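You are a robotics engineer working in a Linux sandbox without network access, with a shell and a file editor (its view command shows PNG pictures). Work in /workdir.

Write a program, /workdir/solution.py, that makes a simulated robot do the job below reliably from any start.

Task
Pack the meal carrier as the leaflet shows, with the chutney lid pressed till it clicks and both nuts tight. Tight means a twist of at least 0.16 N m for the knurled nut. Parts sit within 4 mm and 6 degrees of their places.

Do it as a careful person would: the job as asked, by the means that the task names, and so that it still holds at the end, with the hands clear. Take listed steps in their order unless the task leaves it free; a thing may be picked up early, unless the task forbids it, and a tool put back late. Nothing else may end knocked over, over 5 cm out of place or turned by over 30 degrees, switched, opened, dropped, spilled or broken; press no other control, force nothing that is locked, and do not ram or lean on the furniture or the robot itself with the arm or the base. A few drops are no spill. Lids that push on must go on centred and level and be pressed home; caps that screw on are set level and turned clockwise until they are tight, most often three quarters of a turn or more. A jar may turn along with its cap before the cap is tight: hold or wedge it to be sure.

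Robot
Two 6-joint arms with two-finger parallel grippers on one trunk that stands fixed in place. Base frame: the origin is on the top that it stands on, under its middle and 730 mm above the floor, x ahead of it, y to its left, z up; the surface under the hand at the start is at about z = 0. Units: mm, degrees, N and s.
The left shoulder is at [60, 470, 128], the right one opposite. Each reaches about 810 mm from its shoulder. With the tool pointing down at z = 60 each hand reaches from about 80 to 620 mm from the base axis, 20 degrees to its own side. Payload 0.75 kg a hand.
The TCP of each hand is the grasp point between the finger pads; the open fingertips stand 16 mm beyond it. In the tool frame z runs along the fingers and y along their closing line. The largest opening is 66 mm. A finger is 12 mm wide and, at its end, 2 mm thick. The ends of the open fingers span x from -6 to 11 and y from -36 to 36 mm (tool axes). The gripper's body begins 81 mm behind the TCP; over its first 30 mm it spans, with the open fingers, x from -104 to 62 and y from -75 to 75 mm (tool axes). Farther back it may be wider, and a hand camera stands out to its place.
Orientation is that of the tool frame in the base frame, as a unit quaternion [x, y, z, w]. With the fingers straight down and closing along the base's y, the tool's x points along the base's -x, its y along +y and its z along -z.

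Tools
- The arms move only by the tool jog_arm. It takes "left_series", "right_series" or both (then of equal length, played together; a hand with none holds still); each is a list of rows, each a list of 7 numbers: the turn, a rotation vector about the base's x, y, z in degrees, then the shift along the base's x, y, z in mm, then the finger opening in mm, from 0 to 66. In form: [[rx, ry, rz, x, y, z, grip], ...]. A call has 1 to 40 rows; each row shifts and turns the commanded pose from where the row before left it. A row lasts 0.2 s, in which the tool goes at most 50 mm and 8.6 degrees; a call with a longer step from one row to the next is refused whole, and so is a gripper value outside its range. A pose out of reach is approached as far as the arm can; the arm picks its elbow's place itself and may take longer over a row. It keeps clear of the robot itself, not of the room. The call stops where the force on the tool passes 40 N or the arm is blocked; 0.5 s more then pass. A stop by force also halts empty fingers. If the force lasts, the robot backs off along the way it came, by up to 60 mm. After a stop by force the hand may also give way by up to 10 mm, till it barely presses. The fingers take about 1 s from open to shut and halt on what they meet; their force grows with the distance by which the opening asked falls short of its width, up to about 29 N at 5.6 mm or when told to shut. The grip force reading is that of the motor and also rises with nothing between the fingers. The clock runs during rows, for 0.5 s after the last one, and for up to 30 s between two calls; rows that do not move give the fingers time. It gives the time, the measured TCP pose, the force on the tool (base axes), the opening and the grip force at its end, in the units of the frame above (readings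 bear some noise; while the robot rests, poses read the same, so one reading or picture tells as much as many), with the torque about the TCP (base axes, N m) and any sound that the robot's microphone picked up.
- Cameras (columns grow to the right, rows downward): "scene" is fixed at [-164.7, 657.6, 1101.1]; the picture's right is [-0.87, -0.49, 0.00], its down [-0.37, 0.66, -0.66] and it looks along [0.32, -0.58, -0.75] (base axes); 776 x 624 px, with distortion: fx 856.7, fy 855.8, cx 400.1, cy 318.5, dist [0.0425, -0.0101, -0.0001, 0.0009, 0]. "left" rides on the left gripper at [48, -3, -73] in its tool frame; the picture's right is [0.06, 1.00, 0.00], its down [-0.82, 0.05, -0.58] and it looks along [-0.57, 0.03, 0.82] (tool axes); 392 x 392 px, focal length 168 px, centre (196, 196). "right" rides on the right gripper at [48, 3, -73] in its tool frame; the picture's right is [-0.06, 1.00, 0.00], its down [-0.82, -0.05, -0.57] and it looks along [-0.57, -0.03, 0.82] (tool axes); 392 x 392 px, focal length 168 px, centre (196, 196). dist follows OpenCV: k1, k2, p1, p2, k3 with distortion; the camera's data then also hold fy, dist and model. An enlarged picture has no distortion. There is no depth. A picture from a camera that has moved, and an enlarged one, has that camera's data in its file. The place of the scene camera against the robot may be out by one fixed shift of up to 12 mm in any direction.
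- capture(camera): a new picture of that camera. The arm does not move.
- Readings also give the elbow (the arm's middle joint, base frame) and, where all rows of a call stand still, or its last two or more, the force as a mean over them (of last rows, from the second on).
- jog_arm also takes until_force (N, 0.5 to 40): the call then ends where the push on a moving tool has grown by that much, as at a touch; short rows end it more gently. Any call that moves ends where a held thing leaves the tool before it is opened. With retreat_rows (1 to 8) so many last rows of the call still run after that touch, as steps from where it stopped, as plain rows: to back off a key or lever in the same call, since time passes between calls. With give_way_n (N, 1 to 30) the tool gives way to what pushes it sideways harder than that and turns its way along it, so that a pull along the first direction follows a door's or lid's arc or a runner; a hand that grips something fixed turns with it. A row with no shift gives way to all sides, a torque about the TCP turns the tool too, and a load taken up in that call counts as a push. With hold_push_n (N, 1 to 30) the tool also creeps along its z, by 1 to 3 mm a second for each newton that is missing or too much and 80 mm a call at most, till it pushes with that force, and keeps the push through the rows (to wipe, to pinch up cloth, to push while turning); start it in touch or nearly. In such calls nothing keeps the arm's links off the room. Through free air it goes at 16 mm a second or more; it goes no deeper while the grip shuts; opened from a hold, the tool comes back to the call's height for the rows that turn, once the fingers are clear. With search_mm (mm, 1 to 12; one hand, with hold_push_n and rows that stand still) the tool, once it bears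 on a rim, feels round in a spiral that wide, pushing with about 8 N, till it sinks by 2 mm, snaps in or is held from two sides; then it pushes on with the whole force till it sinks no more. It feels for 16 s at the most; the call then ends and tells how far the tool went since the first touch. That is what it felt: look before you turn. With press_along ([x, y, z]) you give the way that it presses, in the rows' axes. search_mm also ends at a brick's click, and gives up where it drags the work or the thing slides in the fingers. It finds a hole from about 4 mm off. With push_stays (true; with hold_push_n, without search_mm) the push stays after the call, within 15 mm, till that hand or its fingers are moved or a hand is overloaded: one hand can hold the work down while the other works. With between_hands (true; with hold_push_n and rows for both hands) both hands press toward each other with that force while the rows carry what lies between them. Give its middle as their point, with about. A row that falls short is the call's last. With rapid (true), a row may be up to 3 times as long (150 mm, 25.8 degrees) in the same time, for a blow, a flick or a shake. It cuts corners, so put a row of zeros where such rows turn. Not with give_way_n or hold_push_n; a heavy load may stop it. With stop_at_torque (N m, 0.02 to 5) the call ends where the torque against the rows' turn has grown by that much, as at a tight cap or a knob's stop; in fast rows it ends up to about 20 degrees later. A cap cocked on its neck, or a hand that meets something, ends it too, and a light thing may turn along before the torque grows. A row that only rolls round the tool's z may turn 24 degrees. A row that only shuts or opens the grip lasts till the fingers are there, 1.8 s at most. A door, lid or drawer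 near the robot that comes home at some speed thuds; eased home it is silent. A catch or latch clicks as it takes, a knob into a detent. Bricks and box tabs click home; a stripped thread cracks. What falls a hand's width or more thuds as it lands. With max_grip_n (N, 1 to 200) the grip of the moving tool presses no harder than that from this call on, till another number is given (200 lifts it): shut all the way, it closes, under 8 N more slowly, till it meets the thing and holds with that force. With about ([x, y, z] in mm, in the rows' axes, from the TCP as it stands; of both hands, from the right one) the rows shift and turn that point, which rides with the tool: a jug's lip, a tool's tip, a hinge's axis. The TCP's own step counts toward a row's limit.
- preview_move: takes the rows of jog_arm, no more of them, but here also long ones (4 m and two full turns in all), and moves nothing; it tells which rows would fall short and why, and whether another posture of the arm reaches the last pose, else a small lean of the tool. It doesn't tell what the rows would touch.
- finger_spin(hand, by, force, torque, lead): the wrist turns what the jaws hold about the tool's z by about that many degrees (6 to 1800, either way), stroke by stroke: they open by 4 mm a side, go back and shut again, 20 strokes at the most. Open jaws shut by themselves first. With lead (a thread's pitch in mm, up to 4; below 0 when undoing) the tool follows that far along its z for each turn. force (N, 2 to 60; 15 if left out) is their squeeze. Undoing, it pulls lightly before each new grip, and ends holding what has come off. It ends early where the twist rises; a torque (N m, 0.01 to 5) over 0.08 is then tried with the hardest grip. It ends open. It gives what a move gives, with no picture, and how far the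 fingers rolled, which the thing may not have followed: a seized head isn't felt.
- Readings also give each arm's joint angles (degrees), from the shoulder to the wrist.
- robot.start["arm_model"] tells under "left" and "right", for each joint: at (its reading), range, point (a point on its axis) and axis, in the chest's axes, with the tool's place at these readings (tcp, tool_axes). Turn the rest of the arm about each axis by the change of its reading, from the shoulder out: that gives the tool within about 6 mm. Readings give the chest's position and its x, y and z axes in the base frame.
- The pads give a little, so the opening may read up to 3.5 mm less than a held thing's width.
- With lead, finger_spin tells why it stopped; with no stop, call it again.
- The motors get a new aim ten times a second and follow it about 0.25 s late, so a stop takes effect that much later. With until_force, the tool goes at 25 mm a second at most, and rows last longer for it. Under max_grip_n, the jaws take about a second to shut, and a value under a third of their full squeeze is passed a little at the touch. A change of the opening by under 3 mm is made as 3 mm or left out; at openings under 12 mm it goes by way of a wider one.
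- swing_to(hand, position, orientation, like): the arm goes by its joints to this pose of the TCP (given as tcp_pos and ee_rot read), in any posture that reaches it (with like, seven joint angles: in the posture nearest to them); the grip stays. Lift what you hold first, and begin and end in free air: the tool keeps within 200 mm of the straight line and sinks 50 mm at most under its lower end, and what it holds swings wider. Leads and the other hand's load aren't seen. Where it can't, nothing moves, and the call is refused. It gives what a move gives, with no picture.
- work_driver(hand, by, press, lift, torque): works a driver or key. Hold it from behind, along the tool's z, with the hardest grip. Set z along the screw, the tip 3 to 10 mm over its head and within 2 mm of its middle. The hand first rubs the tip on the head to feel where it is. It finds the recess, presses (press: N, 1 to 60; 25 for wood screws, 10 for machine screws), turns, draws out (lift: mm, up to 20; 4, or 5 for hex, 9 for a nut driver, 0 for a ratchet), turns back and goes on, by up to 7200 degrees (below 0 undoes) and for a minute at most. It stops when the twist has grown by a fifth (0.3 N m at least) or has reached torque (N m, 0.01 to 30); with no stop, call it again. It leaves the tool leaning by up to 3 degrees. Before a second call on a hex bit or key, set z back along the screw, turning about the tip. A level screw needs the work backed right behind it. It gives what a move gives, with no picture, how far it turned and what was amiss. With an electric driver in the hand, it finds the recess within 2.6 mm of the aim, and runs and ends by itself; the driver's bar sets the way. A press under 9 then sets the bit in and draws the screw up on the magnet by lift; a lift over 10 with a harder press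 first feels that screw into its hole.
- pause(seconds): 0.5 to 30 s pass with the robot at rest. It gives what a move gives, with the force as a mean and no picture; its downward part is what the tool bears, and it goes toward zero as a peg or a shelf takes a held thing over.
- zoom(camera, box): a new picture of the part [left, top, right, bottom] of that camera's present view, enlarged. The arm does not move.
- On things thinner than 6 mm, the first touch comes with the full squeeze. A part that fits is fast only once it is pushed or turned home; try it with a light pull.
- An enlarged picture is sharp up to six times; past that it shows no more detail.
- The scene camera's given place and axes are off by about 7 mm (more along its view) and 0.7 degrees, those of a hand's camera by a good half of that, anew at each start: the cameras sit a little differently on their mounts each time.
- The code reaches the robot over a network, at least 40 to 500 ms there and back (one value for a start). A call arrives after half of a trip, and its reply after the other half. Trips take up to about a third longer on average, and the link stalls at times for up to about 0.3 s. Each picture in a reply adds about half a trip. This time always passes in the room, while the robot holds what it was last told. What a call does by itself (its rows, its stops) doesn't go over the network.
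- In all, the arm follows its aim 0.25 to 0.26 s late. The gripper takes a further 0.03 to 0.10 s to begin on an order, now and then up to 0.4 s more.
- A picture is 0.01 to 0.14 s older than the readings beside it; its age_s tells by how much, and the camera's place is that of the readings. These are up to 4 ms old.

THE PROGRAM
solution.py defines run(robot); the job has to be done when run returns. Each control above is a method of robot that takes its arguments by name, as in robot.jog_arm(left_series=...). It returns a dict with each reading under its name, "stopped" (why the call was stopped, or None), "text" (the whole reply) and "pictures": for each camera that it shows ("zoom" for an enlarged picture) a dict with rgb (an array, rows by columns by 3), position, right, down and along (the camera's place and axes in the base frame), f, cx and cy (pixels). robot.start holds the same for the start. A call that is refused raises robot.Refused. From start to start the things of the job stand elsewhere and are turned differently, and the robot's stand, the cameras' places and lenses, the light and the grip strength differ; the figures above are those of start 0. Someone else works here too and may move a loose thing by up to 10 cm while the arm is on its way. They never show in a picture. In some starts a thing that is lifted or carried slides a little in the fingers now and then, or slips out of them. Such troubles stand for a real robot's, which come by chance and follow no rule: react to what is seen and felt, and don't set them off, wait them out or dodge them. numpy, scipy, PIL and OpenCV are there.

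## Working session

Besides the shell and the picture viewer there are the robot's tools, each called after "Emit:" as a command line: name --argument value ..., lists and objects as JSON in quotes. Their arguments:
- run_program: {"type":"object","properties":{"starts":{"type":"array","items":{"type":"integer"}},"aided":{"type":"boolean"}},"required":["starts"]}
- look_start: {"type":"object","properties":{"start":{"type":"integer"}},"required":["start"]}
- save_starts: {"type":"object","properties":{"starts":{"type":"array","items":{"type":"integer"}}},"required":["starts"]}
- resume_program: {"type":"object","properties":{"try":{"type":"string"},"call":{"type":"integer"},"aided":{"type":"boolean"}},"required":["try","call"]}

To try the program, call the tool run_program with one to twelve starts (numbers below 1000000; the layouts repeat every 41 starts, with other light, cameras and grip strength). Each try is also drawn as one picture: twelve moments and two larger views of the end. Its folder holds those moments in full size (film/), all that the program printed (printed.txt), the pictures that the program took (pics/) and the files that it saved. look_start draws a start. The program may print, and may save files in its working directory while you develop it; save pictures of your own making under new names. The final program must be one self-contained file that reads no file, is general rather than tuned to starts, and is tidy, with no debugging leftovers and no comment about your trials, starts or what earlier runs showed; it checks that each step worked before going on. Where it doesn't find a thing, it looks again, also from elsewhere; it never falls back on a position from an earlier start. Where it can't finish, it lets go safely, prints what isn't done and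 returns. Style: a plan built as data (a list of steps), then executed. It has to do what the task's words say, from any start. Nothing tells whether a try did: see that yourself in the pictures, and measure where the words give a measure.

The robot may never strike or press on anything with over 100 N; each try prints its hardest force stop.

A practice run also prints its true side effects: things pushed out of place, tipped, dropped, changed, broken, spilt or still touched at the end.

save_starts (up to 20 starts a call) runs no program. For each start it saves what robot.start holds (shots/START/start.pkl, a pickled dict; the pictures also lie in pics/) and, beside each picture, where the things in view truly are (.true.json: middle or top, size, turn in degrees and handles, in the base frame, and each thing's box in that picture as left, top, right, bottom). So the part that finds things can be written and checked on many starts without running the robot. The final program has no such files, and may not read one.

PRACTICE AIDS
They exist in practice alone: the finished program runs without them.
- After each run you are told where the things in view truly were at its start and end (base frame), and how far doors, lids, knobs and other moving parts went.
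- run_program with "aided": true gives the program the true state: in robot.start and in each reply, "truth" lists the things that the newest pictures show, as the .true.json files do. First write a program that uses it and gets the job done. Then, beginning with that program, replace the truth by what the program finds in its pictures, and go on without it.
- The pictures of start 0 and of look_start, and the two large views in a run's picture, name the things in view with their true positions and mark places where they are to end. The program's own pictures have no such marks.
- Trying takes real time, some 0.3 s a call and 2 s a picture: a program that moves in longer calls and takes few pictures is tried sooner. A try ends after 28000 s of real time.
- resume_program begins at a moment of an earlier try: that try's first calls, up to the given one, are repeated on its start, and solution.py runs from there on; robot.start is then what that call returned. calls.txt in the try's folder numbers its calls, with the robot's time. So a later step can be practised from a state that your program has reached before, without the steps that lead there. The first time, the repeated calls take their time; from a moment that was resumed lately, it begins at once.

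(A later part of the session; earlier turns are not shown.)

Emit:
run_program --starts '[41,46,51,52,53,54,55,56,57,58]' --aided true

```text
start 41: the program ran to its end; ended at 1043 s after 589 calls; force stops 0; side effects: none; picture: runs/026_start41/film.png
truly, at the start (base frame, mm): meal carrier frame middle [342.0, -67.0, 84.0], turned -83.0 degrees; rice meal tin middle [240.0, 235.0, 25.0], turned -90.0 degrees; lentil meal tin middle [238.0, -357.0, 25.0], turned -90.0 degrees; date meal tin middle [390.0, 236.0, 25.0], turned -90.0 degrees; chutney pot middle [311.0, 100.0, 17.0], turned -90.0 degrees; meal carrier lid middle [372.0, -356.0, 12.0], turned -90.0 degrees; carrying handle middle [466.0, -341.0, 28.0], turned -90.0 degrees; carrier spoon middle [416.0, 96.0, 67.0], turned -90.0 degrees; chutney lid middle [211.0, 100.0, 12.0], turned -90.0 degrees; knurled nut middle [241.0, -222.0, 12.0], turned -90.0 degrees; knurled nut middle [341.0, -222.0, 12.0], turned -90.0 degrees; carrier parts tray middle [332.0, -322.0, 6.0], turned -90.0 degrees; meal tin tray middle [315.0, 200.0, 17.0], turned -90.0 degrees; meal carrier leaflet middle [632.0, -39.0, 133.0], turned -90.0 degrees
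truly, at the end (base frame, mm): meal carrier frame middle [224.0, -28.0, 84.0], turned -179.0 degrees; rice meal tin middle [223.0, -40.0, 26.0], turned 1.0 degrees; lentil meal tin middle [224.0, -41.0, 68.0], turned -179.0 degrees; date meal tin middle [224.0, -41.0, 110.0], turned 2.0 degrees; chutney pot middle [224.0, -40.0, 106.0], turned -61.0 degrees; meal carrier lid middle [225.0, -41.0, 139.0], turned 1.0 degrees; carrying handle middle [223.0, -41.0, 171.0], turned -179.0 degrees; carrier spoon middle [223.0, 32.0, 68.0], turned -179.0 degrees; chutney lid middle [223.0, -40.0, 123.0], turned -88.0 degrees; knurled nut middle [296.0, -39.0, 160.0], turned -138.0 degrees; knurled nut middle [152.0, -43.0, 160.0], turned -98.0 degrees; meal tin tray middle [314.0, 200.0, 17.0], turned -90.0 degrees; carrier parts tray middle [332.0, -322.0, 6.0], turned -90.0 degrees
put on handle: the right arm was stopped (stopped in row 1 (right hand): the held thing left the tool; the commanded pose is now the measured one)
The meal carrier is packed.
calls 589 pics 209 cpu 174

start 46: the program ran to its end; ended at 1190 s after 589 calls; force stops 0; side effects: none; picture: runs/026_start46/film.png
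truly, at the start (base frame, mm): meal carrier frame middle [344.0, -87.0, 84.0], turned -90.0 degrees; rice meal tin middle [246.0, 243.0, 25.0], turned -90.0 degrees; lentil meal tin middle [236.0, -365.0, 25.0], turned -91.0 degrees; date meal tin middle [396.0, 242.0, 25.0], turned -90.0 degrees; chutney pot middle [316.0, 107.0, 17.0], turned -90.0 degrees; meal carrier lid middle [370.0, -368.0, 12.0], turned -91.0 degrees; carrying handle middle [464.0, -354.0, 28.0], turned -91.0 degrees; carrier spoon middle [421.0, 102.0, 67.0], turned -90.0 degrees; chutney lid middle [216.0, 108.0, 12.0], turned -90.0 degrees; knurled nut middle [242.0, -231.0, 12.0], turned -91.0 degrees; knurled nut middle [342.0, -232.0, 12.0], turned -91.0 degrees; carrier parts tray middle [331.0, -332.0, 6.0], turned -91.0 degrees; meal tin tray middle [321.0, 207.0, 17.0], turned -90.0 degrees; meal carrier leaflet middle [608.0, -67.0, 133.0], turned -91.0 degrees
truly, at the end (base frame, mm): meal carrier frame middle [226.0, -43.0, 84.0], turned 179.0 degrees; rice meal tin middle [226.0, -57.0, 26.0], turned -1.0 degrees; lentil meal tin middle [226.0, -58.0, 68.0], turned 179.0 degrees; date meal tin middle [227.0, -57.0, 110.0], turned -1.0 degrees; meal carrier lid middle [227.0, -58.0, 139.0], turned -1.0 degrees; carrying handle middle [225.0, -57.0, 171.0], turned 179.0 degrees; carrier spoon middle [227.0, 16.0, 68.0], turned 179.0 degrees; knurled nut middle [298.0, -58.0, 160.0], turned -143.0 degrees; knurled nut middle [154.0, -55.0, 160.0], turned -115.0 degrees; meal tin tray middle [321.0, 207.0, 17.0], turned -90.0 degrees; carrier parts tray middle [331.0, -332.0, 6.0], turned -91.0 degrees; meal carrier leaflet middle [608.0, -67.0, 133.0], turned -91.0 degrees
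The meal carrier is packed.
calls 589 pics 206 cpu 164

start 51: the program ran to its end; ended at 1165 s after 606 calls; force stops 0; side effects: none; picture: runs/026_start51/film.png
truly, at the start (base frame, mm): meal carrier frame middle [338.0, -52.0, 84.0], turned -105.0 degrees; rice meal tin middle [265.0, 255.0, 25.0], turned -90.0 degrees; lentil meal tin middle [232.0, -375.0, 25.0], turned -91.0 degrees; date meal tin middle [415.0, 255.0, 25.0], turned -90.0 degrees; chutney pot middle [335.0, 120.0, 17.0], turned -90.0 degrees; meal carrier lid middle [366.0, -376.0, 12.0], turned -91.0 degrees; carrying handle middle [460.0, -363.0, 28.0], turned -91.0 degrees; carrier spoon middle [440.0, 115.0, 67.0], turned -90.0 degrees; chutney lid middle [235.0, 120.0, 12.0], turned -90.0 degrees; knurled nut middle [238.0, -240.0, 12.0], turned -91.0 degrees; knurled nut middle [338.0, -241.0, 12.0], turned -91.0 degrees; meal tin tray middle [340.0, 220.0, 17.0], turned -90.0 degrees; carrier parts tray middle [327.0, -341.0, 6.0], turned -91.0 degrees; meal carrier leaflet middle [623.0, -89.0, 133.0], turned -91.0 degrees
truly, at the end (base frame, mm): meal carrier frame middle [219.0, -23.0, 84.0], turned 180.0 degrees; rice meal tin middle [219.0, -35.0, 26.0], turned 0.0 degrees; lentil meal tin middle [219.0, -37.0, 68.0], turned 180.0 degrees; date meal tin middle [219.0, -37.0, 110.0], turned 0.0 degrees; meal carrier lid middle [220.0, -35.0, 139.0], turned 0.0 degrees; carrying handle middle [218.0, -36.0, 171.0], turned 180.0 degrees; carrier spoon middle [219.0, 37.0, 68.0], turned 179.0 degrees; knurled nut middle [291.0, -36.0, 160.0], turned -157.0 degrees; knurled nut middle [147.0, -36.0, 160.0], turned -112.0 degrees; meal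 tin tray middle [340.0, 220.0, 17.0], turned -90.0 degrees; carrier parts tray middle [327.0, -341.0, 6.0], turned -91.0 degrees
The meal carrier is packed.
calls 606 pics 211 cpu 171

start 52: the program ran to its end; ended at 1233 s after 584 calls; force stops 0; side effects: none; picture: runs/026_start52/film.png
truly, at the start (base frame, mm): meal carrier frame middle [344.0, -65.0, 84.0], turned -97.0 degrees; rice meal tin middle [260.0, 234.0, 25.0], turned -90.0 degrees; lentil meal tin middle [247.0, -374.0, 25.0], turned -88.0 degrees; date meal tin middle [410.0, 235.0, 25.0], turned -90.0 degrees; chutney pot middle [330.0, 100.0, 17.0], turned -90.0 degrees; meal carrier lid middle [381.0, -370.0, 12.0], turned -88.0 degrees; carrying handle middle [475.0, -352.0, 28.0], turned -88.0 degrees; carrier spoon middle [435.0, 95.0, 67.0], turned -90.0 degrees; chutney lid middle [230.0, 99.0, 12.0], turned -90.0 degrees; knurled nut middle [247.0, -239.0, 12.0], turned -88.0 degrees; knurled nut middle [347.0, -236.0, 12.0], turned -88.0 degrees; carrier parts tray middle [340.0, -336.0, 6.0], turned -88.0 degrees; meal carrier leaflet middle [615.0, -90.0, 133.0], turned -89.0 degrees
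truly, at the end (base frame, mm): meal carrier frame middle [215.0, -21.0, 84.0], turned -179.0 degrees; rice meal tin middle [215.0, -34.0, 26.0], turned 1.0 degrees; lentil meal tin middle [214.0, -35.0, 68.0], turned -179.0 degrees; date meal tin middle [214.0, -35.0, 110.0], turned 0.0 degrees; meal carrier lid middle [215.0, -36.0, 139.0], turned 1.0 degrees; carrying handle middle [214.0, -35.0, 171.0], turned -179.0 degrees; carrier spoon middle [215.0, 37.0, 68.0], turned -179.0 degrees; knurled nut middle [287.0, -34.0, 160.0], turned -139.0 degrees; knurled nut middle [143.0, -36.0, 160.0], turned -108.0 degrees; meal tin tray middle [335.0, 200.0, 17.0], turned -90.0 degrees; carrier parts tray middle [340.0, -336.0, 6.0], turned -88.0 degrees; meal carrier leaflet middle [615.0, -90.0, 133.0], turned -89.0 degrees
The meal carrier is packed.
calls 584 pics 202 cpu 163

start 53: the program ran to its end; ended at 1044 s after 584 calls; force stops 0; side effects: none; picture: runs/026_start53/film.png
truly, at the start (base frame, mm): meal carrier frame middle [380.0, -54.0, 84.0], turned -101.0 degrees; rice meal tin middle [243.0, 252.0, 25.0], turned -91.0 degrees; lentil meal tin middle [247.0, -358.0, 25.0], turned -95.0 degrees; date meal tin middle [393.0, 249.0, 25.0], turned -91.0 degrees; chutney pot middle [311.0, 116.0, 17.0], turned -91.0 degrees; meal carrier lid middle [381.0, -370.0, 12.0], turned -95.0 degrees; carrying handle middle [476.0, -363.0, 28.0], turned -95.0 degrees; carrier spoon middle [416.0, 109.0, 67.0], turned -91.0 degrees; chutney lid middle [211.0, 117.0, 12.0], turned -91.0 degrees; knurled nut middle [263.0, -224.0, 12.0], turned -95.0 degrees; knurled nut middle [363.0, -233.0, 12.0], turned -95.0 degrees; meal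 tin tray middle [318.0, 216.0, 17.0], turned -91.0 degrees; carrier parts tray middle [344.0, -332.0, 6.0], turned -95.0 degrees; meal carrier leaflet middle [626.0, -43.0, 133.0], turned -91.0 degrees
truly, at the end (base frame, mm): meal carrier frame middle [226.0, -30.0, 84.0], turned 180.0 degrees; rice meal tin middle [227.0, -42.0, 26.0], turned 0.0 degrees; lentil meal tin middle [226.0, -44.0, 68.0], turned 179.0 degrees; date meal tin middle [226.0, -44.0, 110.0], turned 0.0 degrees; meal carrier lid middle [228.0, -43.0, 139.0], turned 0.0 degrees; carrying handle middle [226.0, -42.0, 171.0], turned 180.0 degrees; carrier spoon middle [227.0, 30.0, 68.0], turned 178.0 degrees; knurled nut middle [154.0, -43.0, 160.0], turned -147.0 degrees; knurled nut middle [298.0, -43.0, 160.0], turned -120.0 degrees; meal tin tray middle [317.0, 216.0, 17.0], turned -91.0 degrees; carrier parts tray middle [344.0, -332.0, 6.0], turned -95.0 degrees
The meal carrier is packed.
calls 584 pics 201 cpu 166

start 54: the program ran to its end; ended at 1063 s after 624 calls; force stops 0; side effects: none; picture: runs/026_start54/film.png
truly, at the start (base frame, mm): meal carrier frame middle [362.0, -55.0, 84.0], turned -88.0 degrees; rice meal tin middle [275.0, 245.0, 25.0], turned -93.0 degrees; lentil meal tin middle [239.0, -355.0, 25.0], turned -93.0 degrees; date meal tin middle [425.0, 238.0, 25.0], turned -93.0 degrees; chutney pot middle [338.0, 107.0, 17.0], turned -93.0 degrees; meal carrier lid middle [373.0, -362.0, 12.0], turned -93.0 degrees; carrying handle middle [468.0, -352.0, 28.0], turned -93.0 degrees; carrier spoon middle [443.0, 97.0, 67.0], turned -93.0 degrees; chutney lid middle [238.0, 112.0, 12.0], turned -93.0 degrees; knurled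 nut middle [250.0, -220.0, 12.0], turned -93.0 degrees; knurled nut middle [350.0, -226.0, 12.0], turned -93.0 degrees; carrier parts tray middle [335.0, -325.0, 6.0], turned -93.0 degrees; meal tin tray middle [348.0, 207.0, 17.0], turned -93.0 degrees; meal carrier leaflet middle [630.0, -42.0, 133.0], turned -90.0 degrees
truly, at the end (base frame, mm): meal carrier frame middle [223.0, -29.0, 84.0], turned 179.0 degrees; rice meal tin middle [222.0, -42.0, 26.0], turned -1.0 degrees; lentil meal tin middle [222.0, -43.0, 68.0], turned 179.0 degrees; date meal tin middle [222.0, -44.0, 110.0], turned -1.0 degrees; meal carrier lid middle [225.0, -43.0, 139.0], turned -1.0 degrees; carrying handle middle [222.0, -43.0, 171.0], turned 179.0 degrees; carrier spoon middle [224.0, 30.0, 68.0], turned 179.0 degrees; knurled nut middle [151.0, -42.0, 160.0], turned -144.0 degrees; knurled nut middle [295.0, -44.0, 160.0], turned -124.0 degrees; meal tin tray middle [348.0, 207.0, 17.0], turned -93.0 degrees; carrier parts tray middle [335.0, -325.0, 6.0], turned -93.0 degrees
The meal carrier is packed.
calls 624 pics 207 cpu 175

start 55: the program ran to its end; ended at 1010 s after 569 calls; force stops 0; side effects: none; picture: runs/026_start55/film.png
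truly, at the start (base frame, mm): meal carrier frame middle [350.0, -1.0, 84.0], turned -84.0 degrees; rice meal tin middle [257.0, 289.0, 25.0], turned -88.0 degrees; lentil meal tin middle [246.0, -304.0, 25.0], turned -92.0 degrees; date meal tin middle [407.0, 295.0, 25.0], turned -88.0 degrees; chutney pot middle [332.0, 157.0, 17.0], turned -88.0 degrees; meal carrier lid middle [380.0, -309.0, 12.0], turned -92.0 degrees; carrying handle middle [474.0, -298.0, 28.0], turned -92.0 degrees; carrier spoon middle [437.0, 156.0, 67.0], turned -88.0 degrees; chutney lid middle [232.0, 153.0, 12.0], turned -88.0 degrees; knurled nut middle [255.0, -169.0, 12.0], turned -92.0 degrees; knurled nut middle [355.0, -173.0, 12.0], turned -92.0 degrees; carrier parts tray middle [341.0, -272.0, 6.0], turned -92.0 degrees; meal tin tray middle [333.0, 257.0, 17.0], turned -88.0 degrees; meal carrier leaflet middle [622.0, -17.0, 133.0], turned -89.0 degrees
truly, at the end (base frame, mm): meal carrier frame middle [224.0, -28.0, 84.0], turned 179.0 degrees; rice meal tin middle [224.0, -40.0, 26.0], turned -1.0 degrees; lentil meal tin middle [225.0, -41.0, 68.0], turned 179.0 degrees; date meal tin middle [223.0, -41.0, 110.0], turned -1.0 degrees; meal carrier lid middle [225.0, -42.0, 139.0], turned -1.0 degrees; carrying handle middle [224.0, -41.0, 171.0], turned 180.0 degrees; carrier spoon middle [225.0, 31.0, 68.0], turned 179.0 degrees; knurled nut middle [152.0, -41.0, 160.0], turned -51.0 degrees; knurled nut middle [296.0, -42.0, 160.0], turned -142.0 degrees; carrier parts tray middle [341.0, -272.0, 6.0], turned -92.0 degrees; meal tin tray middle [333.0, 257.0, 17.0], turned -88.0 degrees
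The meal carrier is packed.
calls 569 pics 197 cpu 166

start 56: the program ran to its end; ended at 1025 s after 604 calls; force stops 0; side effects: none; picture: runs/026_start56/film.png
truly, at the start (base frame, mm): meal carrier frame middle [352.0, -59.0, 84.0], turned -84.0 degrees; rice meal tin middle [238.0, 240.0, 25.0], turned -81.0 degrees; lentil meal tin middle [235.0, -356.0, 25.0], turned -95.0 degrees; date meal tin middle [386.0, 263.0, 25.0], turned -81.0 degrees; chutney pot middle [327.0, 117.0, 17.0], turned -81.0 degrees; meal carrier lid middle [369.0, -367.0, 12.0], turned -95.0 degrees; carrying handle middle [464.0, -359.0, 28.0], turned -95.0 degrees; carrier spoon middle [432.0, 128.0, 67.0], turned -81.0 degrees; chutney lid middle [229.0, 102.0, 12.0], turned -81.0 degrees; knurled nut middle [250.0, -222.0, 12.0], turned -95.0 degrees; knurled nut middle [350.0, -230.0, 12.0], turned -95.0 degrees; carrier parts tray middle [332.0, -329.0, 6.0], turned -95.0 degrees; meal tin tray middle [317.0, 217.0, 17.0], turned -81.0 degrees; meal carrier leaflet middle [627.0, -35.0, 133.0], turned -88.0 degrees
truly, at the end (base frame, mm): meal carrier frame middle [225.0, -27.0, 84.0], turned -180.0 degrees; rice meal tin middle [224.0, -39.0, 26.0], turned 0.0 degrees; lentil meal tin middle [224.0, -41.0, 68.0], turned -180.0 degrees; date meal tin middle [225.0, -40.0, 110.0], turned 0.0 degrees; meal carrier lid middle [226.0, -40.0, 139.0], turned 0.0 degrees; carrying handle middle [225.0, -40.0, 171.0], turned 180.0 degrees; carrier spoon middle [224.0, 32.0, 68.0], turned -179.0 degrees; knurled nut middle [297.0, -40.0, 160.0], turned -148.0 degrees; knurled nut middle [153.0, -41.0, 160.0], turned -113.0 degrees; meal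 tin tray middle [317.0, 217.0, 17.0], turned -81.0 degrees; carrier parts tray middle [332.0, -329.0, 6.0], turned -95.0 degrees
put on rice tin: the left arm was stopped (stopped in row 8 (left hand): the held thing left the tool; the commanded pose is now the measured one)
The meal carrier is packed.
calls 604 pics 209 cpu 184

start 57: the program ran to its end; ended at 1107 s after 589 calls; force stops 0; side effects: none; picture: runs/026_start57/film.png
truly, at the start (base frame, mm): meal carrier frame middle [354.0, -59.0, 84.0], turned -74.0 degrees; rice meal tin middle [263.0, 237.0, 25.0], turned -88.0 degrees; lentil meal tin middle [230.0, -375.0, 25.0], turned -91.0 degrees; date meal tin middle [413.0, 242.0, 25.0], turned -88.0 degrees; chutney pot middle [338.0, 105.0, 17.0], turned -88.0 degrees; meal carrier lid middle [364.0, -377.0, 12.0], turned -91.0 degrees; carrying handle middle [458.0, -364.0, 28.0], turned -91.0 degrees; carrier spoon middle [443.0, 103.0, 67.0], turned -88.0 degrees; chutney lid middle [238.0, 101.0, 12.0], turned -88.0 degrees; knurled nut middle [237.0, -240.0, 12.0], turned -91.0 degrees; knurled nut middle [337.0, -242.0, 12.0], turned -91.0 degrees; carrier parts tray middle [325.0, -342.0, 6.0], turned -91.0 degrees
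truly, at the end (base frame, mm): meal carrier frame middle [229.0, -33.0, 84.0], turned 179.0 degrees; rice meal tin middle [228.0, -46.0, 26.0], turned -1.0 degrees; lentil meal tin middle [229.0, -47.0, 68.0], turned 179.0 degrees; date meal tin middle [230.0, -47.0, 110.0], turned -1.0 degrees; meal carrier lid middle [228.0, -47.0, 139.0], turned -2.0 degrees; carrying handle middle [229.0, -47.0, 171.0], turned 179.0 degrees; carrier spoon middle [230.0, 25.0, 68.0], turned -178.0 degrees; knurled nut middle [301.0, -48.0, 160.0], turned -138.0 degrees; knurled nut middle [157.0, -45.0, 160.0], turned -112.0 degrees; meal tin tray middle [340.0, 205.0, 17.0], turned -88.0 degrees; carrier parts tray middle [325.0, -342.0, 6.0], turned -91.0 degrees
The meal carrier is packed.
calls 589 pics 205 cpu 174

start 58: the program ran to its end; ended at 1021 s after 589 calls; force stops 0; side effects: none; picture: runs/026_start58/film.png
truly, at the start (base frame, mm): meal carrier frame middle [365.0, -76.0, 84.0], turned -92.0 degrees; rice meal tin middle [238.0, 240.0, 25.0], turned -83.0 degrees; lentil meal tin middle [237.0, -373.0, 25.0], turned -92.0 degrees; date meal tin middle [387.0, 258.0, 25.0], turned -83.0 degrees; chutney pot middle [324.0, 114.0, 17.0], turned -83.0 degrees; meal carrier lid middle [371.0, -377.0, 12.0], turned -92.0 degrees; carrying handle middle [466.0, -365.0, 28.0], turned -92.0 degrees; carrier spoon middle [429.0, 122.0, 67.0], turned -83.0 degrees; chutney lid middle [225.0, 103.0, 12.0], turned -83.0 degrees; knurled nut middle [245.0, -239.0, 12.0], turned -92.0 degrees; knurled nut middle [345.0, -242.0, 12.0], turned -92.0 degrees; carrier parts tray middle [332.0, -341.0, 6.0], turned -92.0 degrees; meal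 tin tray middle [317.0, 214.0, 17.0], turned -83.0 degrees
truly, at the end (base frame, mm): meal carrier frame middle [228.0, -29.0, 84.0], turned -179.0 degrees; rice meal tin middle [227.0, -43.0, 26.0], turned 1.0 degrees; lentil meal tin middle [228.0, -44.0, 68.0], turned -179.0 degrees; date meal tin middle [228.0, -43.0, 110.0], turned 1.0 degrees; meal carrier lid middle [227.0, -43.0, 139.0], turned 1.0 degrees; carrying handle middle [228.0, -43.0, 171.0], turned -179.0 degrees; carrier spoon middle [227.0, 30.0, 68.0], turned -179.0 degrees; knurled nut middle [300.0, -41.0, 160.0], turned -142.0 degrees; knurled nut middle [156.0, -44.0, 160.0], turned -113.0 degrees; meal tin tray middle [317.0, 214.0, 17.0], turned -83.0 degrees; carrier parts tray middle [332.0, -341.0, 6.0], turned -92.0 degrees; meal carrier leaflet middle [624.0, -72.0, 133.0], turned -88.0 degrees
The meal carrier is packed.
calls 589 pics 203 cpu 191
```

```bash
cd /workdir; for s in 41 46 51 52 53 54 55 56 57 58; do L=runs/026_start$s/log.txt; echo "== $s: $(grep -c TROUBLE $L) troubles; snap $(grep -c snap $L); watches/step: $(awk '/=== STEP/{if(n)printf "%s:%d ",k,c;k=$3;c=0;n=1}/^watch/{c++}END{printf "%s:%d",k,c}' $L)"; echo "   torques: $(awk '/=== STEP/{printf "| "}/^torque/{printf "%s ",$2}' $L | tr -s '| ' | sed 's/\(| \)\+/| /g')  max |F|: $(grep -o "F \[[^]]*\]" $L | tr -d 'F[],' | awk '{f=sqrt($1*$1+$2*$2+$3*$3);print int(f)}' | sort -n | tail -4 | tr '\n' ' ')  locate False: $(grep -c '^locate.*False' $L)"; grep -B1 -A1 until_force $L | cut -c1-175; done
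```

```text
== 41: 1 troubles; snap 1; watches/step: 0:0 1:0 2:0 3:8 4:8 5:7 6:6 7:5 8:2 9:6 10:0 10:6 11:5 12:7 13:6 14:8 15:6
   torques: | 0.160 0.187 0.197 0.253 | 0.140 0.183 0.213 0.260 |   max |F|: 8 8 9 17   locate False: 0
 #30 t=113 jog r 4  [226.3, 28.9, 52.4] F [1.2, 4.2, -6.4] w 18.2 31.7   
 #31 t=116 jog r 11 {'until_force': 12} [226.8, 29.8, 38.6] F [0.7, 1.4, -2.6] w 18.2 32.1   [0.19, 0.07, -0.04]
 #32 t=117 jog r 2 {'max_grip_n': 200} [226.9, 29.7, 38.4] F [0.3, -2.3, -0.2] w 27.1 0.0   [0.09, 0.03, -0.03]
== 46: 0 troubles; snap 1; watches/step: 0:0 1:0 2:0 3:9 4:7 5:7 6:6 7:5 8:2 9:6 10:6 11:5 12:8 13:5 14:7 15:6
   torques: | 0.140 0.160 0.230 0.243 0.280 | 0.157 0.157 0.197 0.247 0.263 |   max |F|: 6 7 9 16   locate False: 1
 #31 t=120 jog r 4  [232.2, 18.9, 53.8] F [0.8, -0.3, -6.7] w 18.2 26.2   
 #32 t=123 jog r 11 {'until_force': 12} [232.7, 21.5, 40.6] F [0.2, 0.5, -0.5] w 18.4 26.5   [-0.11, 0.13, 0.03]
 #33 t=125 jog r 6 {'until_force': 12} [231.9, 20.0, 40.1] F [-1.7, -4.9, -1.5] w 18.2 25.9 STOP stopped in row 4 (right hand): the force on the tool changed by as much as was
 #34 t=126 jog r 2 {'max_grip_n': 200} [231.9, 20.0, 40.1] F [0.1, -1.8, -0.6] w 27.2 0.1   [0.05, 0.02, 0.02]
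== 51: 0 troubles; snap 1; watches/step: 0:0 1:0 2:0 3:9 4:9 5:7 6:6 7:6 8:2 9:6 10:7 11:5 12:8 13:5 14:7 15:7
   torques: | 0.137 0.143 0.150 0.187 0.177 0.150 0.230 0.277 | 0.167 0.163 0.223 0.250 0.290 |   max |F|: 7 7 8 16   locate False: 0
 #30 t=119 jog r 4  [222.2, 28.2, 50.5] F [0.3, -2.6, -6.3] w 18.2 31.9   
 #31 t=121 jog r 10 {'until_force': 12} [223.1, 31.1, 40.4] F [0.7, 0.9, -2.7] w 18.2 31.6   [0.2, 0.03, 0.0]
 #32 t=123 jog r 6 {'until_force': 12} [223.6, 31.5, 36.3] F [1.3, 5.9, 1.7] w 18.2 31.6 STOP stopped in row 6 (right hand): the force on the tool changed by as much as was as
 #33 t=125 jog r 2 {'max_grip_n': 200} [223.6, 31.4, 36.3] F [1.8, 1.4, 0.5] w 27.1 0.1   [-0.06, 0.01, 0.0]
== 52: 0 troubles; snap 1; watches/step: 0:0 1:0 2:0 3:8 4:7 5:6 6:5 7:5 8:2 9:6 10:7 11:5 12:8 13:5 14:7 15:6
   torques: | 0.153 0.173 0.217 0.230 0.277 | 0.180 0.170 0.243 0.293 |   max |F|: 8 9 10 15   locate False: 1
 #30 t=125 jog r 4  [221.6, 24.8, 51.9] F [3.3, 7.4, -4.5] w 19.0 20.7   
 #31 t=128 jog r 10 {'until_force': 12} [222.4, 26.5, 42.1] F [1.0, 3.2, -1.6] w 18.2 21.5   [0.0, 0.07, -0.01]
 #32 t=130 jog r 6 {'until_force': 12} [222.0, 26.7, 39.8] F [-1.5, -2.6, -3.0] w 18.2 21.6 STOP stopped in row 5 (right hand): the force on the tool changed by as much as was
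 #33 t=131 jog r 2 {'max_grip_n': 200} [221.9, 26.4, 39.8] F [0.7, 2.7, 0.0] w 27.4 0.0   [0.07, 0.02, 0.0]
== 53: 0 troubles; snap 1; watches/step: 0:0 1:0 2:0 3:9 4:7 5:7 6:6 7:5 8:2 9:6 10:6 11:5 12:7 13:5 14:8 15:6
   torques: | 0.110 0.163 0.173 0.237 0.237 0.287 | 0.140 0.177 0.207 0.230 0.260 |   max |F|: 8 8 8 17   locate False: 0
 #30 t=111 jog r 4  [229.6, 27.8, 51.2] F [1.0, 4.0, -6.5] w 18.2 32.4   
 #31 t=114 jog r 11 {'until_force': 12} [230.7, 30.1, 38.1] F [0.6, 0.5, -1.1] w 18.2 33.7   [-0.05, 0.13, 0.01]
 #32 t=115 jog r 2 {'max_grip_n': 200} [230.6, 30.1, 37.9] F [-0.5, -0.8, 0.9] w 27.2 0.1   [-0.08, 0.0, 0.01]
== 54: 0 troubles; snap 1; watches/step: 0:0 1:0 2:0 3:8 4:8 5:7 6:6 7:5 8:2 9:6 10:6 11:5 12:8 13:7 14:8 15:6
   torques: | 0.140 0.177 0.143 0.187 0.213 0.230 0.270 | 0.147 0.173 0.223 0.250 0.273 |   max |F|: 8 8 10 17   locate False: 0
 #31 t=113 jog r 4  [228.7, 23.5, 51.1] F [0.3, 0.6, -6.4] w 18.2 32.9   
 #32 t=116 jog r 11 {'until_force': 12} [229.3, 25.0, 38.5] F [0.7, -0.1, -2.4] w 18.2 32.8   [0.09, 0.09, 0.01]
 #33 t=117 jog r 2 {'max_grip_n': 200} [228.8, 25.1, 38.3] F [-0.2, 0.0, 0.8] w 27.2 0.1   [-0.05, -0.07, 0.01]
== 55: 0 troubles; snap 1; watches/step: 0:0 1:0 2:0 3:8 4:7 5:7 6:6 7:5 8:2 9:6 10:6 11:5 12:7 13:5 14:7 15:6
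   torques: | 0.153 0.203 0.227 0.230 0.280 | 0.157 0.203 0.237 0.277 |   max |F|: 7 7 8 16   locate False: 0
 #34 t=119 jog r 4  [227.3, 32.4, 54.5] F [0.9, 1.5, -5.3] w 18.2 33.0   
 #35 t=122 jog r 11 {'until_force': 12} [228.3, 34.4, 42.1] F [0.2, 1.6, 0.5] w 18.2 33.0   [-0.17, 0.12, -0.02]
 #36 t=123 jog r 6 {'until_force': 12} [228.2, 34.3, 42.1] F [-0.7, -0.9, -1.5] w 18.2 33.2 STOP stopped in row 4 (right hand): the force on the tool changed by as much as was
 #37 t=125 jog r 2 {'max_grip_n': 200} [227.9, 32.6, 43.7] F [-0.9, -3.8, -0.5] w 27.0 0.0   [0.1, -0.01, 0.0]
== 56: 1 troubles; snap 1; watches/step: 0:0 1:0 2:0 3:0 3:8 4:8 5:7 6:6 7:5 8:2 9:6 10:6 11:5 12:8 13:5 14:8 15:6
   torques: | 0.150 0.190 0.220 0.240 0.247 0.307 | 0.143 0.180 0.200 0.240 0.263 |   max |F|: 7 8 8 17   locate False: 0
 #30 t=112 jog r 4  [222.5, 36.5, 52.6] F [1.0, 5.1, -6.4] w 19.2 19.6   
 #31 t=114 jog r 11 {'until_force': 12} [222.5, 37.2, 42.3] F [0.0, -0.8, -1.0] w 18.1 20.1 STOP stopped in row 11 (right hand): the force on the tool changed by as much as wa
 #32 t=116 jog r 7 {'until_force': 12} [222.3, 36.9, 42.3] F [-0.9, -2.2, -1.5] w 18.1 19.9 STOP stopped in row 4 (right hand): the force on the tool changed by as much as was
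 #33 t=117 jog r 2 {'max_grip_n': 200} [222.4, 36.4, 43.0] F [-2.1, -5.0, -0.7] w 27.4 0.1   [0.08, -0.07, -0.02]
== 57: 0 troubles; snap 1; watches/step: 0:0 1:0 2:0 3:8 4:8 5:9 6:6 7:5 8:2 9:6 10:6 11:5 12:8 13:5 14:7 15:6
   torques: | 0.187 0.240 0.257 | 0.157 0.193 0.223 0.253 |   max |F|: 8 9 9 16   locate False: 0
 #31 t=118 jog r 4  [229.9, 28.0, 51.5] F [0.7, -0.1, -6.8] w 18.3 33.5   
 #32 t=121 jog r 11 {'until_force': 12} [230.5, 29.8, 39.1] F [0.1, 0.1, -0.9] w 18.3 33.5   [-0.03, 0.1, 0.0]
 #33 t=123 jog r 6 {'until_force': 12} [230.2, 29.1, 37.8] F [-0.5, -3.0, -2.9] w 17.9 32.7 STOP stopped in row 4 (right hand): the force on the tool changed by as much as was
 #34 t=124 jog r 2 {'max_grip_n': 200} [230.2, 29.1, 37.7] F [0.5, 0.8, -0.4] w 26.9 0.0   [-0.08, 0.06, -0.01]
== 58: 0 troubles; snap 1; watches/step: 0:0 1:0 2:0 3:8 4:7 5:7 6:6 7:6 8:2 9:6 10:7 11:5 12:7 13:5 14:8 15:6
   torques: | 0.150 0.187 0.237 0.227 0.263 | 0.147 0.193 0.207 0.207 0.247 0.260 |   max |F|: 7 8 9 18   locate False: 0
 #30 t=113 jog r 4  [228.7, 32.2, 52.5] F [2.8, 7.4, -4.9] w 18.2 27.3   
 #31 t=115 jog r 10 {'until_force': 12} [229.3, 34.0, 43.0] F [-0.6, 1.3, -3.0] w 18.2 28.3   [0.21, 0.02, 0.0]
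 #32 t=117 jog r 7 {'until_force': 12} [229.6, 34.3, 39.7] F [-0.5, -0.8, -2.4] w 18.2 28.1 STOP stopped in row 5 (right hand): the force on the tool changed by as much as was
 #33 t=118 jog r 2 {'max_grip_n': 200} [229.5, 34.1, 39.7] F [0.2, 2.2, 0.4] w 27.2 0.1   [0.05, -0.01, -0.01]
```

```bash
cd /workdir && cat build.sh && wc -l src/*.py && diff -r src /tmp/src_026 && echo same
```

```text
#!/bin/bash
# build.sh final | build.sh dev [extra files]
cd /workdir
if [ "$1" = final ]; then cat src/*.py > solution.py; else shift; cat src/*.py "$@" dev/hooks.py > solution.py; fi
python -c "compile(open('solution.py').read(),'s','exec')"
   16 src/00_head.py
  139 src/10_geometry.py
  109 src/20_parts.py
  317 src/30_vision.py
  168 src/35_detect.py
  284 src/40_arm.py
   94 src/50_plan.py
  527 src/60_job.py
 1654 total
same
```

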